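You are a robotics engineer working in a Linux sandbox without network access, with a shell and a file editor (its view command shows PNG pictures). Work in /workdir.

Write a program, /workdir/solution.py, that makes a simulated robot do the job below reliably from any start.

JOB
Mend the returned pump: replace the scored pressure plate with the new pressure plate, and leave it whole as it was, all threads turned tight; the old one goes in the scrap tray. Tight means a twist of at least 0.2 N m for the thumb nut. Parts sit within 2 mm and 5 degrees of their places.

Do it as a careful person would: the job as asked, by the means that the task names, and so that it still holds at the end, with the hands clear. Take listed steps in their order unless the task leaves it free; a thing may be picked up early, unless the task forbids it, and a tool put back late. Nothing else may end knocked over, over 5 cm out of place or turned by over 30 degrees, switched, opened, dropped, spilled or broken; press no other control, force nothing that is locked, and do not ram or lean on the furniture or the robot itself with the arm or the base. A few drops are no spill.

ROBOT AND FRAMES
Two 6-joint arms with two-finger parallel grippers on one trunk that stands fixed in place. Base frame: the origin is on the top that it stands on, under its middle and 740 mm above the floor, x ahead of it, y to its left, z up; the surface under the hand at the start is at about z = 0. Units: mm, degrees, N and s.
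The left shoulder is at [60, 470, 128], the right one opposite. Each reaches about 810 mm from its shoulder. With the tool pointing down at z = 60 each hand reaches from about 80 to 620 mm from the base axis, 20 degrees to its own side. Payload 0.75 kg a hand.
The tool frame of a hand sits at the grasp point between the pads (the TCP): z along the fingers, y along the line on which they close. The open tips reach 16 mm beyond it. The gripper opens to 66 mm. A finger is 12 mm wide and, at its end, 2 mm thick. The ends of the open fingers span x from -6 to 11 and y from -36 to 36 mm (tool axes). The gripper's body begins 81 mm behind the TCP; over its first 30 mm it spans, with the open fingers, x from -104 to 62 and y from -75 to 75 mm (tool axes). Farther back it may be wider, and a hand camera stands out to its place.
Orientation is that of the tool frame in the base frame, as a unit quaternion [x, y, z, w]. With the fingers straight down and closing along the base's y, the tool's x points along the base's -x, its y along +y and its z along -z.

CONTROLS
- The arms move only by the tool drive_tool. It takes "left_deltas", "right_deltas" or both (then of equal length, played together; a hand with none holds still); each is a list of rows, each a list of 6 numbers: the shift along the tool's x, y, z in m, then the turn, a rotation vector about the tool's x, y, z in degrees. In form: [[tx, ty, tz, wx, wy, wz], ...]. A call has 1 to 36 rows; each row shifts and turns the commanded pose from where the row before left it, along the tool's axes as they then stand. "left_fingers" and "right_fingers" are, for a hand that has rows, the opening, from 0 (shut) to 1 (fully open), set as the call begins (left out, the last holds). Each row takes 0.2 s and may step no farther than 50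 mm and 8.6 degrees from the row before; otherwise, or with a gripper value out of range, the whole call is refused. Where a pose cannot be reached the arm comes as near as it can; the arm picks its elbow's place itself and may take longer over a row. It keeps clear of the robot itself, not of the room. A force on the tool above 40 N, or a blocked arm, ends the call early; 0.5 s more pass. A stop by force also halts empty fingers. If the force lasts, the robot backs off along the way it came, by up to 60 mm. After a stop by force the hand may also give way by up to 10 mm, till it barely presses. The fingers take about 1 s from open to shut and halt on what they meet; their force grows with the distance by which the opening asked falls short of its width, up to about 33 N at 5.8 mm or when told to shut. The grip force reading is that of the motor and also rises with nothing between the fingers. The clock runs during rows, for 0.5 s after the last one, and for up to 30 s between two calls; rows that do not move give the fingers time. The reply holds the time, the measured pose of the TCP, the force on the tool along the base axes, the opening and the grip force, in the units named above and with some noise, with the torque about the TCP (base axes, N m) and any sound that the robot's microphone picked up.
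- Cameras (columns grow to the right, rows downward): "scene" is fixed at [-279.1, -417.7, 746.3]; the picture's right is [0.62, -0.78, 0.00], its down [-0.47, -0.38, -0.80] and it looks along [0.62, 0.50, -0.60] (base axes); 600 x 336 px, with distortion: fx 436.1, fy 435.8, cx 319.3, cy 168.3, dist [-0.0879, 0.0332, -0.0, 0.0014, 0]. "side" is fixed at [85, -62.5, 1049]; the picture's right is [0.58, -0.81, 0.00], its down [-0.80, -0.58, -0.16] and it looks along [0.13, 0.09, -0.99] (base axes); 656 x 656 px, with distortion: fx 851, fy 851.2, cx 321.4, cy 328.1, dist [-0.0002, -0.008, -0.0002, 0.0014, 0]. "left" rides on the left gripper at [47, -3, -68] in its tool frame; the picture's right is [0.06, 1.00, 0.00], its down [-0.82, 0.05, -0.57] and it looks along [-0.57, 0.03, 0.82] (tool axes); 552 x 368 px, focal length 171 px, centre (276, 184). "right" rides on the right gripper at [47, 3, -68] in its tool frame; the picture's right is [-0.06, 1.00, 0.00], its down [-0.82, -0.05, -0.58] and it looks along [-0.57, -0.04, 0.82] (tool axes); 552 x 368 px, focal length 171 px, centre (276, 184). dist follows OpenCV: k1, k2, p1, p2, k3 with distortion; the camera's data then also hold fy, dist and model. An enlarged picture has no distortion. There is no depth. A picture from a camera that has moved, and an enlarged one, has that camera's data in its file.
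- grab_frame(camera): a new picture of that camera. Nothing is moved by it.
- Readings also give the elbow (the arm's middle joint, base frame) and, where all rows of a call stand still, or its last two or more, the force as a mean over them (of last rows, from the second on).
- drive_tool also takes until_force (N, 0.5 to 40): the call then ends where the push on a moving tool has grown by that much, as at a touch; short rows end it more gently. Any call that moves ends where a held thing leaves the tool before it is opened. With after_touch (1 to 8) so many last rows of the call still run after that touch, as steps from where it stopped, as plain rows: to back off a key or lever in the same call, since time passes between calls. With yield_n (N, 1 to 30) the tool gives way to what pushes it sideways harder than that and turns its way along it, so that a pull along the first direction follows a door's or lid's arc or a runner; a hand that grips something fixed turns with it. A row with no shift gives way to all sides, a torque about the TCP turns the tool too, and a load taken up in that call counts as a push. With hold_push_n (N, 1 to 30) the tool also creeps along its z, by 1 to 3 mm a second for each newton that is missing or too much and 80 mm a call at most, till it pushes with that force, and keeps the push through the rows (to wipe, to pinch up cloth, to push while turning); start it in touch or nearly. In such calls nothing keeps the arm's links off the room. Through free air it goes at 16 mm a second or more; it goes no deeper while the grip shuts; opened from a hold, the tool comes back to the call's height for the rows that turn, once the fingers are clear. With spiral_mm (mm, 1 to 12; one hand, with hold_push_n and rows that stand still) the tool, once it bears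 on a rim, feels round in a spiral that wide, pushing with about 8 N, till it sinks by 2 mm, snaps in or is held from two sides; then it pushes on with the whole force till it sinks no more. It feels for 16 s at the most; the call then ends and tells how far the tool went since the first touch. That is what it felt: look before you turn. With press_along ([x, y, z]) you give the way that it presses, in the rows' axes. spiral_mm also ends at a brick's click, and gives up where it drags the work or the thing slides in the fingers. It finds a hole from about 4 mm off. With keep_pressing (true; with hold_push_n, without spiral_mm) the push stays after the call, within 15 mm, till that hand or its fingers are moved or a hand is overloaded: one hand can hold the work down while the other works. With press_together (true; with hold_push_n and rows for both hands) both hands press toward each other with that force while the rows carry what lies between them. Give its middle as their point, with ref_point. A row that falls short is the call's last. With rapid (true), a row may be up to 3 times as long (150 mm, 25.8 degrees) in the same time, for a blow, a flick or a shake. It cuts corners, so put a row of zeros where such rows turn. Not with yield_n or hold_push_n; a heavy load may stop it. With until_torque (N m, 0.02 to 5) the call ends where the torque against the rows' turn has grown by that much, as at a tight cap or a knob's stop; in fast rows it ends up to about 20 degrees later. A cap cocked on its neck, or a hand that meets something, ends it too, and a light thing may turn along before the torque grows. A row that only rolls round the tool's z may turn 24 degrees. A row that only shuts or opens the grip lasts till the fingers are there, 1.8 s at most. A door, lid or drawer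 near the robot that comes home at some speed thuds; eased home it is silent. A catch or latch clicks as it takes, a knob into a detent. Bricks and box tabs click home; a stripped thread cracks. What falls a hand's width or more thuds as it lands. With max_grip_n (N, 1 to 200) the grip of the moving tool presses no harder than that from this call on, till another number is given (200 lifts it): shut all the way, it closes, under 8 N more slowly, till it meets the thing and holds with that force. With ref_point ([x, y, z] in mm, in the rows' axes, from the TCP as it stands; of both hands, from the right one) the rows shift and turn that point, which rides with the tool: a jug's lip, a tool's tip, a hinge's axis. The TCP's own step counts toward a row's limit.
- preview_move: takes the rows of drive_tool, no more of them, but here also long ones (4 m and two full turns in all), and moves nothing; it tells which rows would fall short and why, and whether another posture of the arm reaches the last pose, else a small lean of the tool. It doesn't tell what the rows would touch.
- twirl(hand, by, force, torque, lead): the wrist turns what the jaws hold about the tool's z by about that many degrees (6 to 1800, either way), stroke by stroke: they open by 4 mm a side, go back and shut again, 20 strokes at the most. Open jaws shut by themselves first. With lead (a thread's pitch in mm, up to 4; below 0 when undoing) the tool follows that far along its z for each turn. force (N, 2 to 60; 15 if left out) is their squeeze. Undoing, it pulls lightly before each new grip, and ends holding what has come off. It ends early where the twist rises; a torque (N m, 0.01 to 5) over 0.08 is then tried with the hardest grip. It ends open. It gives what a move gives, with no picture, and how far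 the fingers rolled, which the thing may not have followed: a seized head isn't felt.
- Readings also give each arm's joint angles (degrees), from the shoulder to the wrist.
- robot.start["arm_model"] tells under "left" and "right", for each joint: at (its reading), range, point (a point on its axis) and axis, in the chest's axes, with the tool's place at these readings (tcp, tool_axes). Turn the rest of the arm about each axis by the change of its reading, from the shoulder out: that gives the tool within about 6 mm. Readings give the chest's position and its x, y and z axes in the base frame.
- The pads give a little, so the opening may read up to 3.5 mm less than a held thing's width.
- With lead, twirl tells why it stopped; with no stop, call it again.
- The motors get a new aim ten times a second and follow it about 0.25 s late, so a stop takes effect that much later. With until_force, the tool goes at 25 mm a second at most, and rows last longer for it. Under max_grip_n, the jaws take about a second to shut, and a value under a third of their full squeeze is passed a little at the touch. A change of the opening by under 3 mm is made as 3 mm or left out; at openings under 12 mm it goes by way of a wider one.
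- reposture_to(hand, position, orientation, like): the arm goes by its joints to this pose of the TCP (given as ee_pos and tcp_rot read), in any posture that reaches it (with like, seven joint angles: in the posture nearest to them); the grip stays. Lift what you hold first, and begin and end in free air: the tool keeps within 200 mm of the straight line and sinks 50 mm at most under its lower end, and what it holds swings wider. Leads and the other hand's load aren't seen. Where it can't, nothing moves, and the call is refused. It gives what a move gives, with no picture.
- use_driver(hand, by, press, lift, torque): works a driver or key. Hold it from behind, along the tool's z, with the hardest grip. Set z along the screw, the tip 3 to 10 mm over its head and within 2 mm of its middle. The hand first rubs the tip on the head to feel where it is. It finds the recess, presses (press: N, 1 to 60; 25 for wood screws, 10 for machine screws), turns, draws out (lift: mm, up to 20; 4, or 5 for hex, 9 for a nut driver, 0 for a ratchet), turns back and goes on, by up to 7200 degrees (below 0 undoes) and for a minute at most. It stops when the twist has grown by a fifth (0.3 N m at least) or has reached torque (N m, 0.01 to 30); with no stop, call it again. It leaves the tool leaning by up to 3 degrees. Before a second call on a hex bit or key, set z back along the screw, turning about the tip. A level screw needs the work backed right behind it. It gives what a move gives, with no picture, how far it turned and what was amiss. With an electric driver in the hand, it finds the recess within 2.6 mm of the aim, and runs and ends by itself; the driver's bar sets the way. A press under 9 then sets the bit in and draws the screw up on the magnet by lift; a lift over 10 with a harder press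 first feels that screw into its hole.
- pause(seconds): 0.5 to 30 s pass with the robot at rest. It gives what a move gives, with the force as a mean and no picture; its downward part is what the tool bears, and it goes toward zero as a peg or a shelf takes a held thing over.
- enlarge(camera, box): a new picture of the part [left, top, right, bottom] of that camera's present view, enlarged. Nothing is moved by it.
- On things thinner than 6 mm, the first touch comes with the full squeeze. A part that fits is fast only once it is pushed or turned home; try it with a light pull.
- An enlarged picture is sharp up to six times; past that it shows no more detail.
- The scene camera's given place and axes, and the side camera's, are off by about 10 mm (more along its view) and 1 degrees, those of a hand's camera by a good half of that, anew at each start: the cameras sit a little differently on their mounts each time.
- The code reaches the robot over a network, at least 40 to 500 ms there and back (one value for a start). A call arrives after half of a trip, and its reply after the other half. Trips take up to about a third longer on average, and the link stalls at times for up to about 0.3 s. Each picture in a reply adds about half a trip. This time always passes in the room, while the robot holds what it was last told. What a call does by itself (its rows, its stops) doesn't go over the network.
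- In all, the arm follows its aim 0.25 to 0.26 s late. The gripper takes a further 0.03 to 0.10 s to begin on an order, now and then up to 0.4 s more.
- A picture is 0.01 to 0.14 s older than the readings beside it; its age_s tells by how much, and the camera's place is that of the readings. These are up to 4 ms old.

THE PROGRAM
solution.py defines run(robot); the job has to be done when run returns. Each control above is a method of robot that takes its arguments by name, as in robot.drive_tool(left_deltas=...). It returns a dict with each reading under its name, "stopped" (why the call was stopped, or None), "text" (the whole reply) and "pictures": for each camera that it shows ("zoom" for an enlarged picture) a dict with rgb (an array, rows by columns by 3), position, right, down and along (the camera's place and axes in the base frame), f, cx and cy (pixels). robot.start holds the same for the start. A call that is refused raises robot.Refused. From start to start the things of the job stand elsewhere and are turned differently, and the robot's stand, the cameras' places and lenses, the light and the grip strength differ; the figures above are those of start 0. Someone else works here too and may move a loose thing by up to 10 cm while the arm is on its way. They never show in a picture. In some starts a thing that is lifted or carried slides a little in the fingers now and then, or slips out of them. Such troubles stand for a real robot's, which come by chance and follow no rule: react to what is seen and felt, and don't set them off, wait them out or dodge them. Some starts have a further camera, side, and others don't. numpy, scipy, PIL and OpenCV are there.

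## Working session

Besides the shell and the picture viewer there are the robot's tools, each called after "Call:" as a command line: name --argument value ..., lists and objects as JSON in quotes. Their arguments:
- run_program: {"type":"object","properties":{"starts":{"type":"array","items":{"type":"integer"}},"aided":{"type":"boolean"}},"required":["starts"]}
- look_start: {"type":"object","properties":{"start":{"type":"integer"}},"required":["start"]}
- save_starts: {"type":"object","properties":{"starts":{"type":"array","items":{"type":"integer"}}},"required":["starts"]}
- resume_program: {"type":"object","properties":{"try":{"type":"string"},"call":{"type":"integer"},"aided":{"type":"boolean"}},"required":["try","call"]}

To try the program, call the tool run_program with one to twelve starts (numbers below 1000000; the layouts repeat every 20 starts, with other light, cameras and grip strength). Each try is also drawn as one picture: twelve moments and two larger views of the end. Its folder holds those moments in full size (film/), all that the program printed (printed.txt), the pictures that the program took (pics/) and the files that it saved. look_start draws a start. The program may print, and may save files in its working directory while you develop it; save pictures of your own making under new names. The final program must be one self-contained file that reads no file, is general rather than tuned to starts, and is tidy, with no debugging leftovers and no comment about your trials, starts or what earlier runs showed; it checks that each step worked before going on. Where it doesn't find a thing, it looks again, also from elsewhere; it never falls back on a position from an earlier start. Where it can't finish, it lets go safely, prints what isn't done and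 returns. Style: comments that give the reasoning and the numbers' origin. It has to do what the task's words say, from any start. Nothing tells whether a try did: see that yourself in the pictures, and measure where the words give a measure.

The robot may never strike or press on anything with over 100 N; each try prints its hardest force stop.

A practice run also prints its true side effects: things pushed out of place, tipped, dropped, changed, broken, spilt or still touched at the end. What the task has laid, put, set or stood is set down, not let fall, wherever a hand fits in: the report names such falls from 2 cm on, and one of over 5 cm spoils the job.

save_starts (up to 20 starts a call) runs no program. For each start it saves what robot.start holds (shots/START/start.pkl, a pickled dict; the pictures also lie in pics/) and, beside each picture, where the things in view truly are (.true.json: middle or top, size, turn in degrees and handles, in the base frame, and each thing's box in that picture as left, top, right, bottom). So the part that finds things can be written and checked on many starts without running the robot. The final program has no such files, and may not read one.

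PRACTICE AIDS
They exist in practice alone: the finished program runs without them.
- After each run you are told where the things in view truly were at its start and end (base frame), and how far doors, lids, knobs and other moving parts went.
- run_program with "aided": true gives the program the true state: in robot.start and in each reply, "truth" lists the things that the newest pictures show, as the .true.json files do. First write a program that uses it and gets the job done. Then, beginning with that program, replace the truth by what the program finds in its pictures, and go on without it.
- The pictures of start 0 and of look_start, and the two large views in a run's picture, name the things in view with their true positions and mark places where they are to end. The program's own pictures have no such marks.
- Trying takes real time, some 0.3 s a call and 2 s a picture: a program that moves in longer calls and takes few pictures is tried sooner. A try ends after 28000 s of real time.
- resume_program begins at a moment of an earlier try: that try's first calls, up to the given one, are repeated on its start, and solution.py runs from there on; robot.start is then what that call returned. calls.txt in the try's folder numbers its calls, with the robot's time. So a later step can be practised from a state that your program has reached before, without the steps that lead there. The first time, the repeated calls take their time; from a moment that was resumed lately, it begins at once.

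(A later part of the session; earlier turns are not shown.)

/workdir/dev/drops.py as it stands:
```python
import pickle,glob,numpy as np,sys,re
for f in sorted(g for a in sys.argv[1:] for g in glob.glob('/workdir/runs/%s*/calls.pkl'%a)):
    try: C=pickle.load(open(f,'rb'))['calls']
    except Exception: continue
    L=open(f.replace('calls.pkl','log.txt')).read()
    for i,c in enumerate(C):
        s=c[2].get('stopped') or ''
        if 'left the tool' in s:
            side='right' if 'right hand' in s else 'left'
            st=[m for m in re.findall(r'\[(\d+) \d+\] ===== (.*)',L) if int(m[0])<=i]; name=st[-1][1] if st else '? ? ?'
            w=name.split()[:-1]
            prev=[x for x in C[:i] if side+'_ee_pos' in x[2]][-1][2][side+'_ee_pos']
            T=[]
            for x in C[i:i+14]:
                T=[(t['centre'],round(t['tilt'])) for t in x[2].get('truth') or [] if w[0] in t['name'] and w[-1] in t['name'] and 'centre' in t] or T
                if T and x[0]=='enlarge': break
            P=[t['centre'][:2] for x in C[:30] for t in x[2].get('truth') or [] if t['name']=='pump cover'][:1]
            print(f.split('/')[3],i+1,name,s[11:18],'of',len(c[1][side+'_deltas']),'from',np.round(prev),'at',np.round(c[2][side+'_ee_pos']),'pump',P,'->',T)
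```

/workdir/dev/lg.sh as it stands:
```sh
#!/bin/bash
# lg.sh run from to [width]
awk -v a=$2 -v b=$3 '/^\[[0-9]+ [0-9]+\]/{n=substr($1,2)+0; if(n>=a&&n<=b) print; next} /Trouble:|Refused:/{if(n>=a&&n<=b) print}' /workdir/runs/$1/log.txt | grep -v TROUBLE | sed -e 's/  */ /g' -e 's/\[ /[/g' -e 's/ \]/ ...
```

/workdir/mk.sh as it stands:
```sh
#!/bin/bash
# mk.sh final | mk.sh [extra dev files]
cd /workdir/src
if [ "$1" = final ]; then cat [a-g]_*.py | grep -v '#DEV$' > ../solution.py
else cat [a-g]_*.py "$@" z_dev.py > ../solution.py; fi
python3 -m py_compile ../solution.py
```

View /workdir/runs/021_start92/film.png

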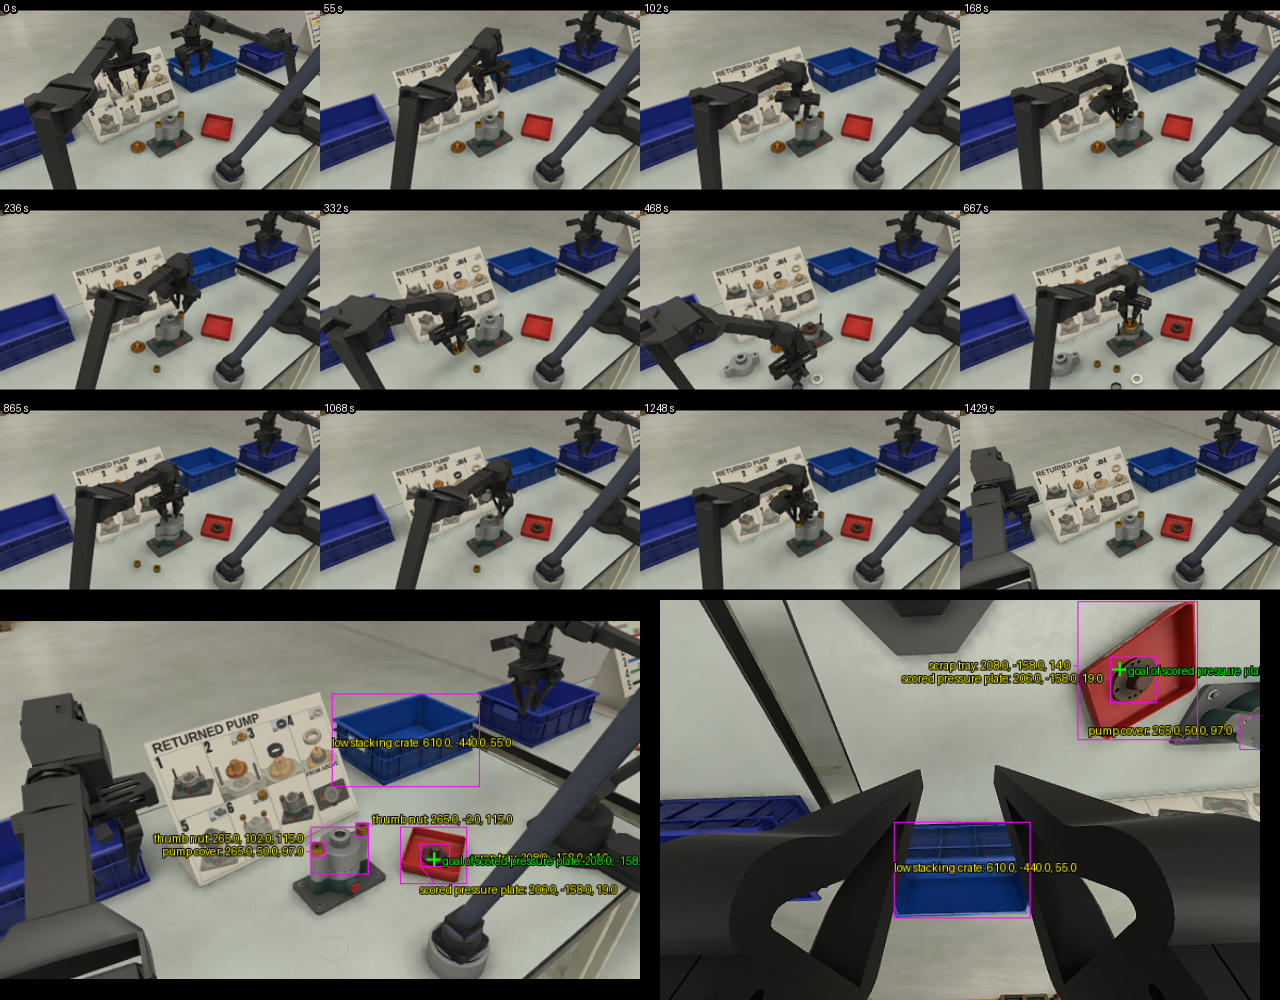

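```bash
cd /workdir && cut -d' ' -f4- runs/021_*/calls.txt | sort | uniq -c | sort -rn | head; ls runs/021_start92/film | tail -4; ls runs/021_start92/pics | head -4; ls runs/021_start92/pics | wc -l; cat runs/021_start92/pics/$(ls runs/021_start92/pics | grep json | sed -n 8p) | head -c 600; python3 - <<'EOF'
from PIL import Image, ImageDraw
sheet=Image.new('RGB',(4*480,3*270))
for i,s in enumerate(range(84,96)):
    im=Image.open(f'/workdir/runs/021_start{s}/film.png').convert('RGB').crop((0,620,640,980)).resize((480,270),Image.LANCZOS)
    ImageDraw.Draw(im).text((4,4),str(s),fill=(255,255,255))
    sheet.paste(im,(i%4*480,i//4*270))
sheet.save('/workdir/dev/ends_021.png')
EOF
```

```text
   6845 drive_tool
   3224 pause
   1698 enlarge
08_865s.png
09_1068s.png
10_1248s.png
11_1429s.png
000_left.json
000_left.png
000_right.json
000_right.png
310
{"position": [253.5, 166.9, 349.2], "right": [-0.0582, 0.9983, -0.0023], "down": [0.815, 0.0488, 0.5774], "along": [0.5766, 0.0316, -0.8165], "f": 258.4, "cx": 276.0, "cy": 277.5, "age_s": 0.042}
```

View /workdir/dev/ends_021.png

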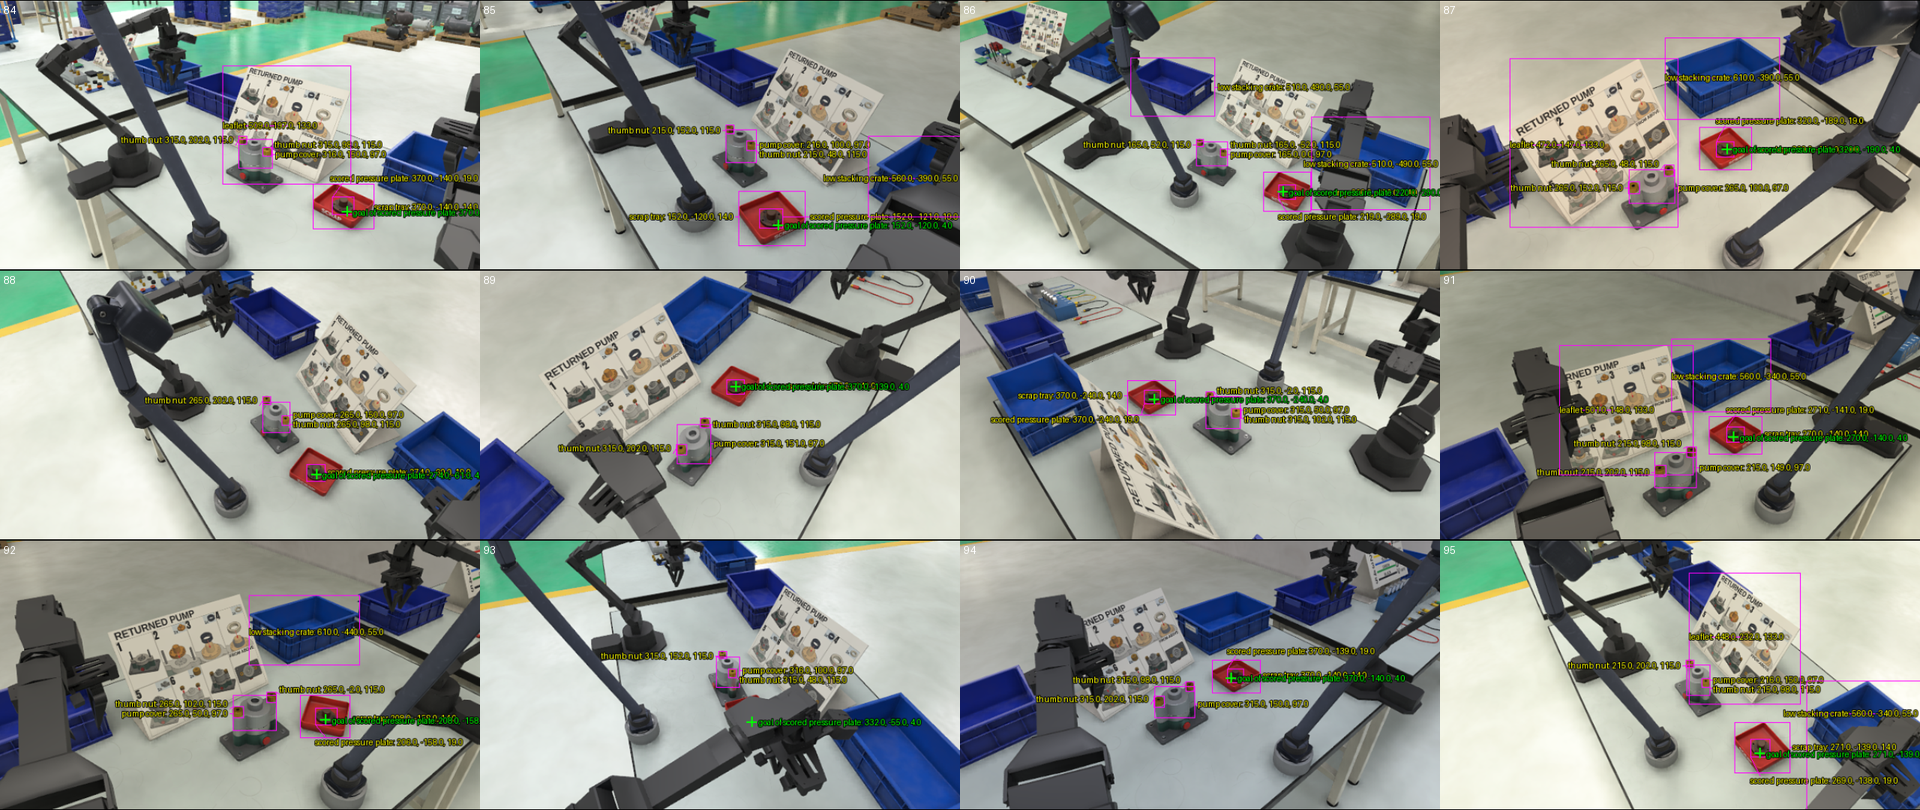

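```bash
cd /workdir && cat > dev/seeks.py <<'EOF'
import json,glob,sys,re,os
for d in sorted(glob.glob('/workdir/runs/%s_start*'%sys.argv[1]),key=lambda d:int(d.split('start')[1])):
    P=sorted([(int(os.path.basename(f).split('_')[0]),f) for f in glob.glob(d+'/pics/*zoom*.json')])
    J=[(n,json.load(open(f))) for n,f in P]
    calls=[l.split() for l in open(d+'/calls.txt')]; en=[c for c in calls if c[3]=='enlarge']
    w=[(n,en[i][1],[round(v) for v in j['position']]) for i,(n,j) in enumerate(J) if abs(j['f']-J[3][1]['f'])<9 and abs(j['cy']-J[3][1]['cy'])<8 and abs(j['cx']-276)<3 and float(en[i][1])>150]
    print(d.split('_')[-1],len(J),len(en),w)
EOF
python3 dev/seeks.py 021; echo; python3 dev/seeks.py 020
```

```text
start84 136 136 [(466, '774.5', [263, 449, 162])]
start85 141 141 [(512, '831.4', [170, 102, 237])]
start86 135 135 []
start87 143 143 [(380, '649.4', [45, 236, 262])]
start88 139 139 []
start89 136 136 []
start90 154 154 [(212, '355.9', [264, -1, 256]), (263, '445.9', [268, 44, 302])]
start91 138 138 [(351, '611.5', [94, 21, 270])]
start92 151 151 [(213, '377.1', [247, 320, 306]), (283, '475.6', [68, 211, 257]), (291, '486.4', [64, 209, 256])]
start93 140 140 [(325, '613.2', [119, 9, 278])]
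start94 138 138 [(402, '727.7', [358, 270, 258])]
start95 147 147 [(736, '1289.5', [222, 313, 262])]

start63 136 136 [(208, '370.8', [272, 49, 224])]
start71 140 140 []
start74 152 152 [(364, '707.0', [82, 174, 273]), (508, '938.8', [344, 422, 164]), (563, '1029.0', [267, 315, 263])]
start75 142 142 []
start76 156 156 [(128, '221.2', [118, 192, 259]), (356, '634.6', [279, -72, 272]), (361, '649.0', [328, -121, 266])]
start77 143 143 [(321, '545.1', [107, 15, 268])]
start78 140 140 []
start79 136 136 [(536, '791.1', [267, 47, 230])]
start80 140 140 []
start81 142 142 [(483, '737.1', [230, 277, 297])]
start82 135 135 [(203, '420.2', [265, 99, 229])]
start83 143 143 [(199, '367.6', [153, 98, 260])]
```

```bash
cd /workdir && cat > dev/seeks.py <<'EOF'
import json,glob,sys,os,collections
from PIL import Image, ImageDraw
T=[]
for d in sorted(glob.glob('/workdir/runs/%s_start*'%sys.argv[1]),key=lambda d:int(d.split('start')[1])):
    P=sorted([(int(os.path.basename(f).split('_')[0]),f) for f in glob.glob(d+'/pics/*zoom*.json')])
    J=[(f,json.load(open(f))) for n,f in P]
    calls=[l.split() for l in open(d+'/calls.txt')]; en=[c for c in calls if c[3]=='enlarge']
    key=lambda j:(j['f'],j['cx'],j['cy'])
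    wide={key(j) for _,j in (J[3],J[4],J[8],J[9])}
    w=[(f,en[i][1]) for i,(f,j) in enumerate(J) if key(j) in wide and float(en[i][1])>150]
    if w: print(d.split('_')[-1],[t for _,t in w],end='; ')
    T+=[(d.split('start')[1]+' t='+t,f[:-4]+'png') for f,t in w]
sheet=Image.new('RGB',(4*414,((len(T)+3)//4)*276))
for i,(t,f) in enumerate(T):
    im=Image.open(f).convert('RGB').resize((414,276)); ImageDraw.Draw(im).text((4,4),t,fill=(255,0,255)); sheet.paste(im,(i%4*414,i//4*276))
sheet.save('/workdir/dev/seeks_%s.png'%sys.argv[1]); print()
EOF
python3 dev/seeks.py 020; python3 dev/seeks.py 021; grep -H '\] spot [a-z]* [a-z]* ' runs/020_*/log.txt | awk '{t=$2+0; if(t>150) print substr($1,10,7),t,$4,$5}' | tr '\n' ';'
```

```text
start74 ['707.0', '1029.0']; start76 ['221.2', '634.6', '649.0']; start77 ['545.1']; start81 ['737.1']; start83 ['367.6']; 
start87 ['649.4']; start90 ['355.9', '445.9']; start91 ['611.5']; start92 ['377.1', '475.6', '486.4']; start93 ['613.2']; start94 ['727.7']; start95 ['1289.5']; 
start74 706 new plate;start74 711 new plate;start74 1029 thumb nut;start74 1034 thumb nut;start76 221 thumb nut;start76 226 thumb nut;start76 634 scored plate;start76 638 scored plate;start76 649 scored plate;start76 667 scored plate;start77 545 scored plate;start77 549 scored plate;start83 367 thumb nut;start83 370 thumb nut;
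```

View /workdir/dev/seeks_021.png

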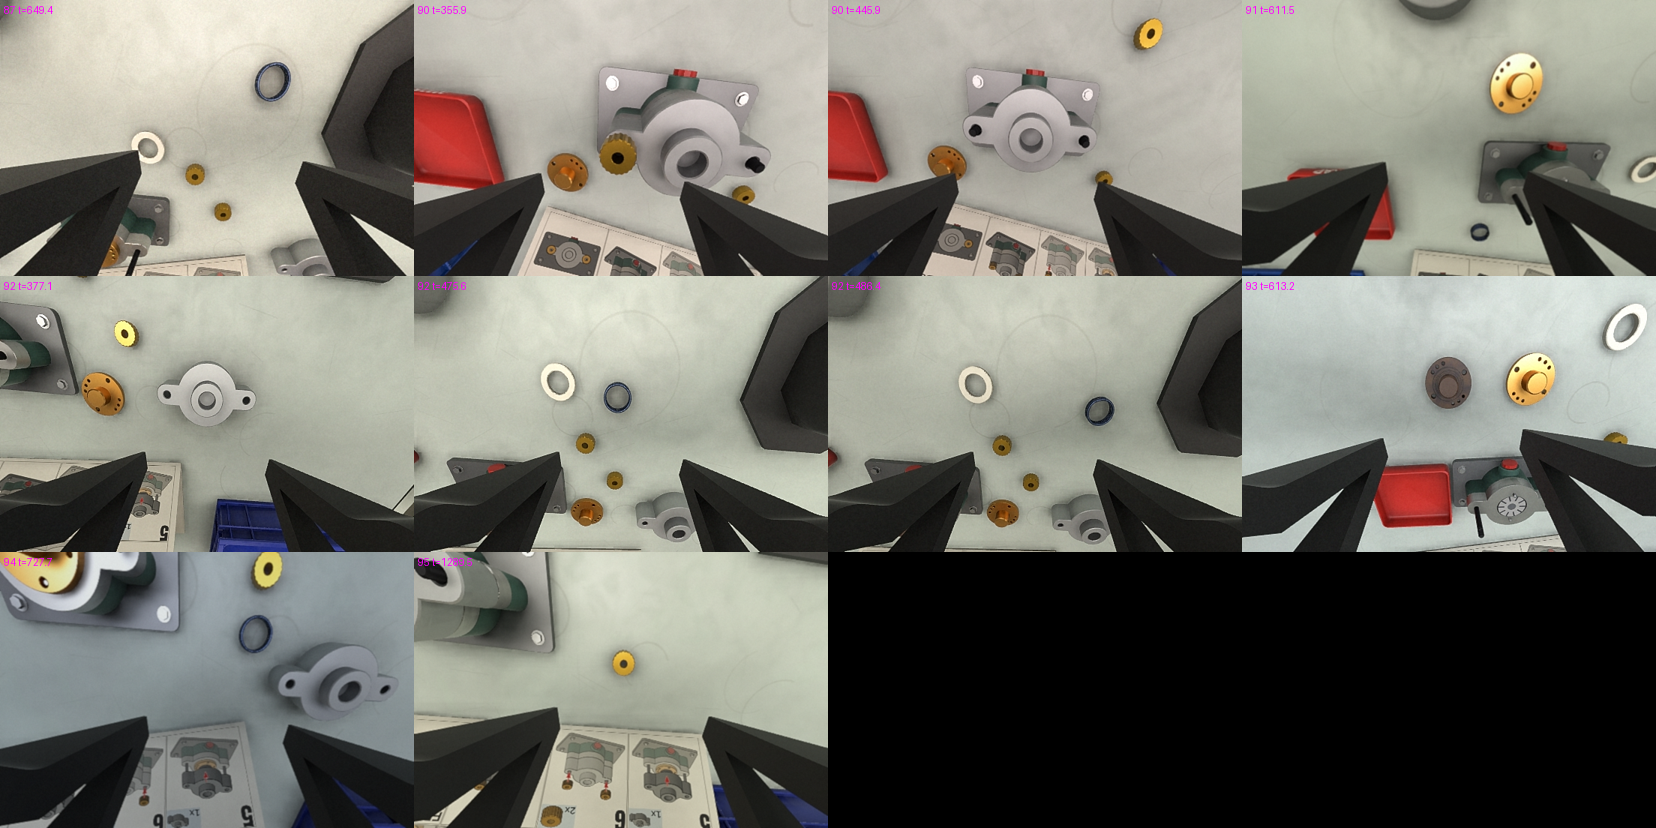

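```bash
cd /workdir && cp solution.py final_021.py && ./mk.sh
```

```text
(no output)
```

Call:
run_program --starts '[90,92,96,97,98,99,100,101,102,103,105,106]' --aided true

```text
start 90: the program ran to its end; ended at 1466 s after 949 calls; force stops 0; side effects: none; picture: runs/022_start90/film.png
truly, at the start (base frame, mm): new pressure plate middle [398.0, -77.0, 15.0], turned 142.0 degrees; pump cover middle [315.0, 50.0, 97.0], turned -90.0 degrees; thumb nut middle [315.0, 102.0, 115.0], turned -90.0 degrees; thumb nut middle [315.0, -2.0, 115.0], turned -90.0 degrees; scrap top [370.0, -240.0, 4.0], turned -90.0 degrees; scrap tray middle [370.0, -240.0, 14.0], turned -90.0 degrees; leaflet middle [606.0, 65.0, 133.0], turned -104.0 degrees
truly, at the end (base frame, mm): new pressure plate middle [315.0, 50.0, 81.0], turned 90.0 degrees; pump cover middle [316.0, 50.0, 97.0], turned -90.0 degrees; thumb nut middle [315.0, 102.0, 115.0], turned 10.0 degrees; thumb nut middle [315.0, -2.0, 115.0], turned -8.0 degrees; scored pressure plate middle [372.0, -240.0, 19.0], turned -117.0 degrees; scrap top [370.0, -240.0, 4.0], turned -90.0 degrees; scrap tray middle [370.0, -240.0, 14.0], turned -90.0 degrees
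The pump is mended, and the scored plate is in the scrap tray.

start 92: the program ran to its end; ended at 1580 s after 1071 calls; force stops 0; side effects: none; picture: runs/022_start92/film.png
truly, at the start (base frame, mm): new pressure plate middle [309.0, 172.0, 15.0], turned -119.0 degrees; pump cover middle [265.0, 50.0, 97.0], turned -90.0 degrees; thumb nut middle [265.0, 102.0, 115.0], turned -90.0 degrees; thumb nut middle [265.0, -2.0, 115.0], turned -90.0 degrees; scrap top [207.0, -159.0, 4.0], turned -55.0 degrees; scrap tray middle [207.0, -159.0, 14.0], turned -55.0 degrees; leaflet middle [521.0, 82.0, 133.0], turned -87.0 degrees
truly, at the end (base frame, mm): new pressure plate middle [265.0, 50.0, 81.0], turned -90.0 degrees; pump cover middle [265.0, 50.0, 97.0], turned -90.0 degrees; thumb nut middle [265.0, 102.0, 115.0], turned -163.0 degrees; thumb nut middle [265.0, -2.0, 115.0], turned 1.0 degrees; scored pressure plate middle [207.0, -159.0, 19.0], turned -148.0 degrees; scrap top [207.0, -159.0, 4.0], turned -55.0 degrees; scrap tray middle [207.0, -159.0, 14.0], turned -55.0 degrees; low stacking crate middle [610.0, -440.0, 55.0], turned -91.0 degrees
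The pump is mended, and the scored plate is in the scrap tray.

start 96: the program ran to its end; ended at 1572 s after 973 calls; force stops 0; side effects: none; picture: runs/022_start96/film.png
truly, at the start (base frame, mm): new pressure plate middle [131.0, -6.0, 15.0], turned -44.0 degrees; pump cover middle [315.0, 150.0, 97.0], turned -90.0 degrees; thumb nut middle [315.0, 202.0, 115.0], turned -90.0 degrees; thumb nut middle [315.0, 98.0, 115.0], turned -90.0 degrees; scrap top [370.0, -140.0, 4.0], turned -90.0 degrees; scrap tray middle [370.0, -140.0, 14.0], turned -90.0 degrees; leaflet middle [573.0, 127.0, 133.0], turned -81.0 degrees
truly, at the end (base frame, mm): new pressure plate middle [315.0, 150.0, 81.0], turned -90.0 degrees; pump cover middle [316.0, 149.0, 97.0], turned -90.0 degrees; thumb nut middle [315.0, 202.0, 115.0], turned -108.0 degrees; thumb nut middle [315.0, 98.0, 115.0], turned 0.0 degrees; scored pressure plate middle [370.0, -139.0, 19.0], turned -147.0 degrees; scrap top [371.0, -139.0, 4.0], turned -90.0 degrees; scrap tray middle [371.0, -139.0, 14.0], turned -90.0 degrees
The pump is mended, and the scored plate is in the scrap tray.

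start 97: the program ran to its end; ended at 1333 s after 857 calls; force stops 0; side effects: none; picture: runs/022_start97/film.png
truly, at the start (base frame, mm): new pressure plate middle [192.0, -94.0, 15.0], turned -104.0 degrees; pump cover middle [315.0, 50.0, 97.0], turned -90.0 degrees; thumb nut middle [315.0, 102.0, 115.0], turned -90.0 degrees; thumb nut middle [315.0, -2.0, 115.0], turned -90.0 degrees; scrap top [358.0, -126.0, 4.0], turned 79.0 degrees; scrap tray middle [358.0, -126.0, 14.0], turned 79.0 degrees; leaflet middle [589.0, 47.0, 133.0], turned -84.0 degrees
truly, at the end (base frame, mm): new pressure plate middle [315.0, 50.0, 81.0], turned -90.0 degrees; pump cover middle [315.0, 50.0, 97.0], turned -90.0 degrees; thumb nut middle [315.0, 102.0, 115.0], turned 14.0 degrees; thumb nut middle [315.0, -2.0, 115.0], turned -11.0 degrees; scored pressure plate middle [358.0, -125.0, 19.0], turned -149.0 degrees; scrap top [358.0, -126.0, 4.0], turned 79.0 degrees; scrap tray middle [358.0, -126.0, 14.0], turned 79.0 degrees
The pump is mended, and the scored plate is in the scrap tray.

start 98: the program ran to its end; ended at 1584 s after 905 calls; force stops 0; side effects: none; picture: runs/022_start98/film.png
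truly, at the start (base frame, mm): new pressure plate middle [320.0, -33.0, 15.0], turned -154.0 degrees; pump cover middle [265.0, 100.0, 97.0], turned -90.0 degrees; thumb nut middle [265.0, 152.0, 115.0], turned -90.0 degrees; thumb nut middle [265.0, 48.0, 115.0], turned -90.0 degrees; scrap top [320.0, -190.0, 4.0], turned -90.0 degrees; scrap tray middle [320.0, -190.0, 14.0], turned -90.0 degrees; leaflet middle [546.0, 98.0, 133.0], turned -104.0 degrees
truly, at the end (base frame, mm): new pressure plate middle [265.0, 100.0, 81.0], turned -90.0 degrees; pump cover middle [265.0, 99.0, 97.0], turned -90.0 degrees; thumb nut middle [265.0, 152.0, 115.0], turned -17.0 degrees; thumb nut middle [265.0, 48.0, 115.0], turned 2.0 degrees; scored pressure plate middle [320.0, -189.0, 19.0], turned -30.0 degrees; scrap top [320.0, -190.0, 4.0], turned -90.0 degrees; scrap tray middle [320.0, -190.0, 14.0], turned -90.0 degrees; low stacking crate middle [610.0, -390.0, 55.0], turned -91.0 degrees
The pump is mended, and the scored plate is in the scrap tray.

start 99: the program ran to its end; ended at 1932 s after 1290 calls; force stops 0; side effects: none; picture: runs/022_start99/film.png
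truly, at the start (base frame, mm): new pressure plate middle [177.0, -29.0, 15.0], turned 165.0 degrees; pump cover middle [315.0, 50.0, 97.0], turned -90.0 degrees; thumb nut middle [315.0, 102.0, 115.0], turned -90.0 degrees; thumb nut middle [315.0, -2.0, 115.0], turned -90.0 degrees; scrap top [381.0, -119.0, 4.0], turned -123.0 degrees; scrap tray middle [381.0, -119.0, 14.0], turned -123.0 degrees; leaflet middle [619.0, 74.0, 133.0], turned -80.0 degrees
truly, at the end (base frame, mm): new pressure plate middle [315.0, 50.0, 81.0], turned 90.0 degrees; pump cover middle [315.0, 50.0, 97.0], turned -90.0 degrees; thumb nut middle [315.0, 102.0, 115.0], turned 7.0 degrees; thumb nut middle [315.0, -2.0, 115.0], turned 30.0 degrees; scored pressure plate middle [381.0, -118.0, 19.0], turned -149.0 degrees; scrap top [381.0, -119.0, 4.0], turned -123.0 degrees; scrap tray middle [381.0, -119.0, 14.0], turned -123.0 degrees
The pump is mended, and the scored plate is in the scrap tray.

start 100: the program ran to its end; ended at 1825 s after 1070 calls; force stops 0; side effects: none; picture: runs/022_start100/film.png
truly, at the start (base frame, mm): new pressure plate middle [235.0, -118.0, 15.0], turned -7.0 degrees; pump cover middle [315.0, 100.0, 97.0], turned -90.0 degrees; thumb nut middle [315.0, 152.0, 115.0], turned -90.0 degrees; thumb nut middle [315.0, 48.0, 115.0], turned -90.0 degrees; scrap top [370.0, -190.0, 4.0], turned -90.0 degrees; leaflet middle [520.0, 170.0, 133.0], turned -92.0 degrees; scrap tray middle [370.0, -190.0, 14.0], turned -90.0 degrees
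truly, at the end (base frame, mm): new pressure plate middle [315.0, 100.0, 81.0], turned -90.0 degrees; pump cover middle [315.0, 100.0, 97.0], turned -90.0 degrees; thumb nut middle [315.0, 152.0, 115.0], turned -2.0 degrees; thumb nut middle [315.0, 48.0, 115.0], turned 1.0 degrees; scored pressure plate middle [369.0, -190.0, 19.0], turned -48.0 degrees; scrap top [370.0, -190.0, 4.0], turned -90.0 degrees; scrap tray middle [370.0, -190.0, 14.0], turned -90.0 degrees; leaflet middle [520.0, 170.0, 133.0], turned -92.0 degrees
The pump is mended, and the scored plate is in the scrap tray.

start 101: the program ran to its end; ended at 1784 s after 1124 calls; force stops 0; side effects: none; picture: runs/022_start101/film.png
truly, at the start (base frame, mm): new pressure plate middle [144.0, -186.0, 15.0], turned -94.0 degrees; pump cover middle [315.0, 50.0, 97.0], turned -90.0 degrees; thumb nut middle [315.0, 102.0, 115.0], turned -90.0 degrees; thumb nut middle [315.0, -2.0, 115.0], turned -90.0 degrees; scrap top [370.0, -240.0, 4.0], turned -90.0 degrees; scrap tray middle [370.0, -240.0, 14.0], turned -90.0 degrees; leaflet middle [550.0, 62.0, 133.0], turned -99.0 degrees
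truly, at the end (base frame, mm): new pressure plate middle [315.0, 50.0, 81.0], turned -90.0 degrees; pump cover middle [315.0, 50.0, 97.0], turned -90.0 degrees; thumb nut middle [315.0, 102.0, 115.0], turned -173.0 degrees; thumb nut middle [315.0, -2.0, 115.0], turned 1.0 degrees; scored pressure plate middle [369.0, -241.0, 19.0], turned -147.0 degrees; scrap top [370.0, -240.0, 4.0], turned -90.0 degrees; scrap tray middle [370.0, -240.0, 14.0], turned -90.0 degrees
The pump is mended, and the scored plate is in the scrap tray.

start 102: the program ran to its end; ended at 1234 s after 848 calls; force stops 0; side effects: none; picture: runs/022_start102/film.png
truly, at the start (base frame, mm): new pressure plate middle [188.0, -16.0, 15.0], turned 76.0 degrees; pump cover middle [315.0, 100.0, 97.0], turned -90.0 degrees; thumb nut middle [315.0, 152.0, 115.0], turned -90.0 degrees; thumb nut middle [315.0, 48.0, 115.0], turned -90.0 degrees; scrap top [370.0, -190.0, 4.0], turned -90.0 degrees; scrap tray middle [370.0, -190.0, 14.0], turned -90.0 degrees; leaflet middle [562.0, 173.0, 133.0], turned -93.0 degrees
truly, at the end (base frame, mm): new pressure plate middle [315.0, 100.0, 81.0], turned 90.0 degrees; pump cover middle [316.0, 100.0, 97.0], turned -90.0 degrees; thumb nut middle [315.0, 152.0, 115.0], turned 15.0 degrees; thumb nut middle [315.0, 48.0, 115.0], turned 9.0 degrees; scored pressure plate middle [371.0, -189.0, 19.0], turned -148.0 degrees; scrap top [370.0, -190.0, 4.0], turned -90.0 degrees; scrap tray middle [370.0, -190.0, 14.0], turned -90.0 degrees
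The pump is mended, and the scored plate is in the scrap tray.

start 103: the program ran to its end; ended at 1555 s after 1044 calls; force stops 0; side effects: none; picture: runs/022_start103/film.png
truly, at the start (base frame, mm): new pressure plate middle [158.0, 26.0, 15.0], turned -27.0 degrees; pump cover middle [315.0, 50.0, 97.0], turned -90.0 degrees; thumb nut middle [315.0, 102.0, 115.0], turned -90.0 degrees; thumb nut middle [315.0, -2.0, 115.0], turned -90.0 degrees; scrap top [370.0, -240.0, 4.0], turned -90.0 degrees; leaflet middle [520.0, 116.0, 133.0], turned -75.0 degrees; scrap tray middle [370.0, -240.0, 14.0], turned -90.0 degrees
truly, at the end (base frame, mm): new pressure plate middle [315.0, 50.0, 81.0], turned -90.0 degrees; pump cover middle [315.0, 50.0, 97.0], turned -90.0 degrees; thumb nut middle [315.0, 102.0, 115.0], turned 7.0 degrees; thumb nut middle [315.0, -2.0, 115.0], turned 111.0 degrees; scored pressure plate middle [370.0, -245.0, 19.0], turned -31.0 degrees; scrap top [370.0, -248.0, 4.0], turned -90.0 degrees; scrap tray middle [370.0, -248.0, 14.0], turned -90.0 degrees
The pump is mended, and the scored plate is in the scrap tray.

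start 105: the program ran to its end; ended at 1575 s after 1076 calls; force stops 0; side effects: none; picture: runs/022_start105/film.png
truly, at the start (base frame, mm): new pressure plate middle [304.0, -46.0, 15.0], turned 115.0 degrees; pump cover middle [215.0, 100.0, 97.0], turned -90.0 degrees; thumb nut middle [215.0, 152.0, 115.0], turned -90.0 degrees; thumb nut middle [215.0, 48.0, 115.0], turned -90.0 degrees; scrap top [152.0, -121.0, 4.0], turned -7.0 degrees; leaflet middle [488.0, 76.0, 133.0], turned -97.0 degrees; scrap tray middle [152.0, -121.0, 14.0], turned -7.0 degrees
truly, at the end (base frame, mm): new pressure plate middle [215.0, 100.0, 81.0], turned 90.0 degrees; pump cover middle [216.0, 100.0, 97.0], turned -90.0 degrees; thumb nut middle [215.0, 152.0, 115.0], turned -163.0 degrees; thumb nut middle [215.0, 48.0, 115.0], turned -73.0 degrees; scored pressure plate middle [152.0, -120.0, 19.0], turned 34.0 degrees; scrap top [152.0, -121.0, 4.0], turned -7.0 degrees; low stacking crate middle [560.0, -390.0, 55.0], turned -91.0 degrees; scrap tray middle [152.0, -121.0, 14.0], turned -7.0 degrees
The pump is mended, and the scored plate is in the scrap tray.

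start 106: the program ran to its end; ended at 1695 s after 973 calls; force stops 0; side effects: none; picture: runs/022_start106/film.png
truly, at the start (base frame, mm): new pressure plate middle [261.0, -124.0, 15.0], turned -8.0 degrees; pump cover middle [165.0, 0.0, 97.0], turned -90.0 degrees; thumb nut middle [165.0, 52.0, 115.0], turned -90.0 degrees; thumb nut middle [165.0, -52.0, 115.0], turned -90.0 degrees; scrap top [220.0, -290.0, 4.0], turned -90.0 degrees; low stacking crate middle [510.0, 490.0, 55.0], turned -90.0 degrees; scrap tray middle [220.0, -290.0, 14.0], turned -90.0 degrees; leaflet middle [480.0, -58.0, 133.0], turned -105.0 degrees; low stacking crate middle [510.0, -490.0, 55.0], turned -91.0 degrees
truly, at the end (base frame, mm): new pressure plate middle [165.0, 0.0, 81.0], turned 90.0 degrees; pump cover middle [165.0, 1.0, 97.0], turned -90.0 degrees; thumb nut middle [165.0, 52.0, 115.0], turned -26.0 degrees; thumb nut middle [165.0, -52.0, 115.0], turned 16.0 degrees; scored pressure plate middle [219.0, -289.0, 19.0], turned -149.0 degrees; scrap top [220.0, -290.0, 4.0], turned -90.0 degrees; scrap tray middle [220.0, -290.0, 14.0], turned -90.0 degrees; low stacking crate middle [510.0, -490.0, 55.0], turned -91.0 degrees; low stacking crate middle [510.0, 490.0, 55.0], turned -90.0 degrees
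The pump is mended, and the scored plate is in the scrap tray.
```

```bash
cd /workdir && cp final_021.py solution.py && python3 dev/sm.py 022 | cut -c1-150; python3 dev/drops.py 022 | cut -c1-190
```

```text
022_start90 calls 949 unsettled 0 torque [0.3, 0.32]
  21 : sight 0.55
  260 scored plate tray: check scored plate 0.0 [0, 0, 0, 0, 0, 0] 
022_start92 calls 1071 unsettled 2 torque [0.3, 0.18, 0.32]
  429 cover pump: ['heard: thud']
  429 cover pump: stopped in row 23 (left hand): the held thing left the tool
  471 cover pump: measure cover 0.81 [0.1, 0.3, -6.0, 0.4, -0.3, 0.5] z156 y-90 t1
022_start96 calls 973 unsettled 0 torque [0.15, 0.33, 0.32]
022_start97 calls 857 unsettled 0 torque [0.35, 0.32]
  158 thumb nut bench: measure thumb nut 0.82 [0.4, 0.7, 2.7, 0.4, 0.1, -0.9] z141 y45 t1
022_start98 calls 905 unsettled 0 torque [0.3, 0.37]
  188 cover bench: measure cover 0.8 [0.5, -0.2, -7.1, 0.1, -0.4, 0.0] z143 y-90 t1
  451 cover pump: measure cover 0.81 [-0.3, -0.1, -4.2, -0.2, 0.4, 0.0] z156 y-90 t1
  706 thumb nut pump: measure thumb nut 0.8 [-0.2, 0.1, -2.5, 0.3, 0.7, 0.8] z139 y34 t1
022_start99 calls 1290 unsettled 1 torque [0.21, 0.29, 0.32, 0.27, 0.31]
  656 thumb nut pump: stopped in row 1 (left hand): the held thing left the tool
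022_start100 calls 1070 unsettled 0 torque [0.27, 0.33, 0.21, 0.31]
022_start101 calls 1124 unsettled 0 torque [0.23, 0.34, 0.33]
  21 : sight 0.54
  166 thumb nut bench: measure thumb nut 0.81 [-0.2, 0.2, 2.2, 0.1, 0.6, -2.7] z138 y45 t0
  210 backing ring bench: stopped in row 28 (left hand): the held thing left the tool
  300 scored plate tray: check scrap tray 0.45 [27.4, -41.0, -2.5, -0.1, -0.3, -0.8] z14 y-90 t0
  794 thumb nut pump: stopped in row 11 (left hand): the held thing left the tool
022_start102 calls 848 unsettled 0 torque [0.32, 0.33]
022_start103 calls 1044 unsettled 1 torque [0.32, 0.25, 0.32]
  166 thumb nut bench: measure thumb nut 0.79 [-0.1, 0.2, 2.6, 0.4, 1.7, -1.2] z141 y42 t2
  391 backing ring pump: measure backing ring 0.84 [0.4, 0.1, -2.7, 0.1, 0.1, 0.0] z110 y-94 t1
  490 thumb nut pump: ['heard: thud']
  494 thumb nut pump: check thumb nut 0.0 [0, 0, 0, 0, 0, 0] 
  494 thumb nut pump: a nut is not on its stud
  502 thumb nut pump: check thumb nut 0.0 [0, 0, 0, 0, 0, 0] 
  534 thumb nut pump: measure thumb nut 0.82 [-1.0, -0.0, -2.5, -0.3, 0.7, 1.1] z139 y89 t1
022_start105 calls 1076 unsettled 0 torque [0.15, 0.32, 0.18, 0.34]
  220 backing ring bench: measure backing ring 0.83 [-1.0, 0.1, -3.2, 0.5, 0.3, -0.0] z25 y-141 t0
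  428 backing ring pump: measure backing ring 0.84 [-0.2, 0.0, -3.7, 0.3, 0.2, -0.0] z107 y-84 t1
022_start106 calls 973 unsettled 0 torque [0.3, 0.22, 0.31]
  312 plate spring pump: check plate spring 0.0 [0, 0, 0, 0, 0, 0] 
022_start101 210 backing ring bench row 28  of 28 from [319.  53. 114.] at [381. 196.  37.] pump [[315.0, 50.0]] -> [([379.0, 199.0, 4.0], 0)]
022_start101 794 thumb nut pump row 11  of 36 from [220. 177.  36.] at [221. 178. 148.] pump [[315.0, 50.0]] -> [([213.0, 230.0, 8.0], 180), ([315.0, -2.0, 115.0], 0)]
022_start92 429 cover pump row 23  of 32 from [291. 325.  75.] at [310. 180. 219.] pump [[265.0, 50.0]] -> [([312.0, 225.0, 31.0], 0)]
022_start99 656 thumb nut pump row 1 ( of 1 from [312.  -9. 135.] at [304. -15. 133.] pump [[315.0, 50.0]] -> [([222.0, 183.0, 8.0], 0), ([315.0, -2.0, 115.0], 0)]
```

```bash
cd /workdir && dev/lg.sh 022_start99 640 668 150; echo ------; dev/lg.sh 022_start103 474 522 150
```

```text
640 tighten -0.96 23.7 0.02 0.12
643 tighten -1.16 23.7 0.02 0.13
646 tighten -1.36 23.4 0.02 0.11
649 tighten -1.26 23.4 0.02 0.15
652 tighten -1.96 23.1 0.02 0.19
655 tighten -2.26 23.4 0.02 0.21
656 >> drive_tool {} stopped in row 1 (left hand): the held thing left the tool; the commanded pose is now the measured one []
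<run_path>.Trouble: stopped in row 1 (left hand): the held thing left the tool; the commanded pose is now the measured one
659 travel left [331.5 -1.7 156.1] 140 level 180
663 sight 0.76 663 [0 -0.4 0.3 0 -0.1 0.]
664 check thumb nut 664 0.76 [0 0.1 -0.6 -0.1 -0.4 1.3] T:[-0.1 -0.1 0.5] z115 y-7 t0
665 settle 1.5 True 1 [-0.4 0.5 -7.] -> [1.2 0.9 -0.5 0.2 -0.1 0.1]
667 check thumb nut 667 0.76 [-0.4 -0.2 -0.1 0 -0.1 -0.1] T:[-0.5 -0.3 0.4] z115 y-7 t0
------
478 settle 0.4 False 14 [-0.7 -1.3 -3.6] -> [0.1 0.9 0.1 0.3 -0.3 0.1]
479 lower 3 [0.6 -1.2 10.2 -0.4 0 -0.1] [2.7 -5.6 -0.4]
480 lower 3 [0.7 -1.3 10.3 -0.3 -0.3 0.4] [4.3 -6.8 0.]
481 lower 3 [0.1 0.1 4.7 0 -0.2 -0.1] [6.6 -12.7 1.8]
482 lower 3 [0.2 0.2 4.8 -0.1 -0.2 -0.] [0.8 -3 8.4]
483 lower 3 [0.3 0.1 4.8 -0.3 -0.2 0.] [-1.3 3.1 5.5]
484 lower 3 [0.3 0.2 4.7 -0.2 -0.1 -0.1] [-3.6 7.3 8.4]
485 lower 3 [0.3 0.2 4.7 -0.2 -0.1 -0.1] [1.7 -2 17.2]
488 turn False -164.7 24.1 [1.7 -3.6 0.]
490 >> drive_tool {'left_fingers': 0.5075757575757576} None ['heard: thud']
494 check thumb nut 494 0 0 0
<run_path>.Trouble: a nut is not on its stud
497 travel left [324.5 15.8 163.2] 143 level 180
501 sight 0.78 501 [-0.2 0 0.1 0 -0.1 -0.1]
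502 check thumb nut 502 0 0 0
503 travel left [324.5 15.8 191.] 0 level 10
506 []
506 spot thumb nut 506 0 0 0 
507 travel left [324.5 15.8 191.] 90 level 10
509 []
509 spot thumb nut 509 0 0 0 
510 travel left [324.5 15.8 191.] -90 level 10
513 [(0.58, np.float64(3.9), 1, -3), (0.59, np.float64(4), 2, -1), (0.62, np.float64(4.7), 4, -4), (0.54, np.float64(3), 3, 2)]
513 spot thumb nut 513 0.62 [440.6 -144.8 4.] 4 T:[2.6 -2.8 -4.] z8 y122 t0
513 travel left [230 430 280.] 0 level 10
514 travel right [440.6 -144.8 72.] 0 level 10
516 spot thumb nut 516 0.76 [437 -142.1 7.3] 1 T:[-0.9 0 -0.7] z8 y122 t0
517 travel right [437.5 -141.9 47.3] -114 level 70
519 check thumb nut 519 0.74 [-0.1 0.3 -0.1 0.7 -0.4 0.2] T:[-1.1 0.2 -0.7] z8 y122 t0
520 settle 1.5 True 1 [0 -2 -8.4] -> [1 -0.6 0.3 0.2 -0.1 0.1]
522 check thumb nut 522 0.75 [0.2 -0.1 0 -0.1 0.1 0.] T:[-0.9 0.1 -0.7] z8 y122 t0
```

```bash
cd /workdir && dev/lg.sh 022_start103 452 478 150; python3 - <<'EOF'
import pickle,numpy as np
np.set_printoptions(precision=1,suppress=True,linewidth=200)
D=pickle.load(open('runs/022_start103/calls.pkl','rb'))
for i in range(476,492):
    n,k,r=D['calls'][i-1]
    print(i,n,r.get('left_ee_pos'),r.get('left_gripper_width'),r.get('left_wrist_force'),r.get('left_moment'))
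last=None
for i,(n,k,r) in enumerate(D['calls'],1):
    for t in r.get('truth') or []:
        if t['name']=='scrap tray':
            c=np.round(t['centre'])
            if last is None or abs(c-last).max()>1: print('tray',i,c)
            last=c
D=pickle.load(open('runs/022_start99/calls.pkl','rb'))
for i in list(range(641,659)):
    n,k,r=D['calls'][i-1]
    if n=='drive_tool': print(i,n,r.get('left_ee_pos'),r.get('left_gripper_width'),r.get('left_wrist_force'),r.get('left_moment'))
EOF
dev/lg.sh 022_start99 530 612 130 | grep -v tighten | tail -12; dev/lg.sh 022_start99 668 800 100 | grep -c turn
```

```text
452 settle 1.5 True 1 [-1.2 1.5 -7.4] -> [-0.5 0.6 -0.8 0.2 0.7 0.4]
454 check thumb nut 454 0.77 [0.3 0.3 0 0.1 0.1 0.1] T:[1.4 2.3 0.] z8 y-32 t0
455 settle 0.7 True 1 [-0.8 0.9 -1.9] -> [-0.2 0.6 -0.6 0 -0.3 0.]
458 measure thumb nut 458 0.81 24.1 [0.1 -0.3 0.1 -0.1 -0.1 0.] [0.4 0 19.9 -0.1 -0.3 104.8] T:[1.2 1.6 -0.] z25 y-31 t0
458 travel left [324.5 16.3 152.2] 90 level 180
460 sight 0.77 460 [0 0.1 -0.4 0.2 0.1 0.1]
461 measure thumb nut 461 0.78 24.1 [0 0 0.2 -0.1 -0.1 -0.] [0.4 -0.1 19.7 0 -0.5 104.8] T:[-0.1 -0.1 0.3] z138 y29 t1
462 settle 1.5 True 1 [-0.8 -1.1 -7.] -> [-0.6 -1.2 -0.6 -0.3 0 -0.2]
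463 sight 0.77 463 [0.1 0.1 0 0 0 -0.]
464 measure thumb nut 464 0.77 24.1 [0 0 0 0 0 -0.] [0.4 -0.1 19.8 0 -0.5 104.8] T:[-0.3 0.2 -0.1] z132 y29 t1
478 settle 0.4 False 14 [-0.7 -1.3 -3.6] -> [0.1 0.9 0.1 0.3 -0.3 0.1]
476 drive_tool [317.8, 3.0, 138.2] 24.1 [2.2, -3.5, -1.9] [0.0, -0.07, 0.04]
477 drive_tool [317.5, 1.5, 139.6] 24.1 [-3.3, 6.4, -1.7] [0.01, -0.03, 0.02]
478 drive_tool [317.6, 1.4, 137.6] 24.1 [-4.4, 6.6, -3.1] [-0.07, -0.08, 0.0]
479 drive_tool [318.2, 0.9, 137.7] 24.1 [2.7, -5.6, -0.4] [0.12, 0.12, -0.01]
480 drive_tool [318.3, 0.8, 137.9] 24.1 [4.3, -6.8, 0.0] [0.06, 0.12, 0.01]
481 drive_tool [317.7, 2.2, 132.3] 24.1 [6.6, -12.7, 1.8] [0.1, 0.22, 0.01]
482 drive_tool [317.8, 2.3, 132.4] 24.1 [0.8, -3.0, 8.4] [0.19, -0.06, 0.01]
483 drive_tool [317.9, 2.2, 132.4] 24.1 [-1.3, 3.1, 5.5] [-0.1, -0.15, -0.03]
484 drive_tool [317.9, 2.3, 132.3] 24.1 [-3.6, 7.3, 8.4] [-0.18, -0.22, 0.02]
485 drive_tool [317.9, 2.3, 132.3] 24.1 [1.7, -2.0, 17.2] [0.04, 0.03, -0.02]
486 drive_tool [317.7, 2.2, 132.3] 24.1 [0.7, -1.0, -1.0] [0.09, 0.08, -0.03]
487 drive_tool [318.0, 1.8, 134.8] 24.1 [-1.4, 2.4, -3.5] [-0.11, -0.05, 0.0]
488 drive_tool [318.0, 1.1, 137.2] 24.1 [1.7, -3.6, 0.0] [-0.08, -0.02, 0.03]
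489 drive_tool [318.2, 0.6, 141.5] 24.1 [-2.4, 5.3, -2.9] [-0.11, -0.02, -0.02]
490 drive_tool [318.3, 0.5, 142.5] 34.2 [-0.5, 0.1, 0.2] [0.03, -0.03, 0.01]
491 drive_tool [318.9, -1.0, 164.1] 34.2 [-2.9, 4.2, -0.9] [-0.05, 0.01, 0.02]
tray 1 [ 370. -240.   14.]
tray 490 [ 370. -248.   14.]
641 drive_tool [313.7, -7.9, 134.9] 23.7 [1.4, -5.7, 0.0] [0.08, -0.01, 0.16]
644 drive_tool [313.5, -8.2, 135.0] 23.4 [2.9, -6.4, 0.5] [0.08, 0.04, 0.16]
647 drive_tool [313.2, -8.5, 135.1] 23.4 [2.7, -8.4, 1.4] [0.09, 0.05, 0.2]
650 drive_tool [313.0, -8.7, 135.1] 23.1 [-3.3, 2.4, -5.4] [-0.33, -0.2, 0.25]
653 drive_tool [312.5, -8.8, 135.1] 23.4 [1.5, -6.4, 0.1] [0.04, 0.09, 0.22]
656 drive_tool [304.3, -14.9, 133.4] 0.0 [3.1, -7.3, 2.8] [0.14, 0.05, -0.01]
657 drive_tool [304.3, -14.9, 133.3] 36.0 [2.8, -5.6, 1.0] [0.1, 0.05, 0.0]
658 drive_tool [304.0, -14.3, 154.8] 36.0 [-3.6, 7.1, -3.1] [-0.1, -0.09, -0.02]
533 check thumb nut 533 0.76 [-0.2 -0.3 -1 -0.4 -0.2 -2.2] T:[-0.3 0.1 0.2] z117 y-119 t0
535 settle 0.9 True 2 [0.3 0.3 -4.3] -> [-0.9 0 0.9 0.3 0.3 -0.]
536 turn False -165 24.6 [4.1 -9.4 -0.1]
541 check thumb nut 541 0.77 [0 -0.1 -1.2 -0.5 0.1 -6.2] T:[-0.3 0 -0.] z116 y-87 t0
542 settle 0.9 True 1 [0.2 -0.9 -2.] -> [0.5 -0.2 -0.6 0.2 -0.1 0.]
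543 >> drive_tool {'left_fingers': 0, 'until_torque': 0.12} stopped in row 32 (left hand): the torque grew by the amount asked; th
543 turn True -103.5 24.3 [-0.7 0.3 0.1]
548 check thumb nut 548 0.77 [0.2 -0.2 0.1 -0.4 -0.1 4.] T:[-0.1 -0.1 1.1] z115 y14 t0
551 settle 0.9 True 3 [0.6 0.2 -4.9] -> [-0.5 -0.4 0.1 0.2 0.3 0.1]
559 turn False 157.6 24.3 [4.7 -7.7 2.2]
14
```

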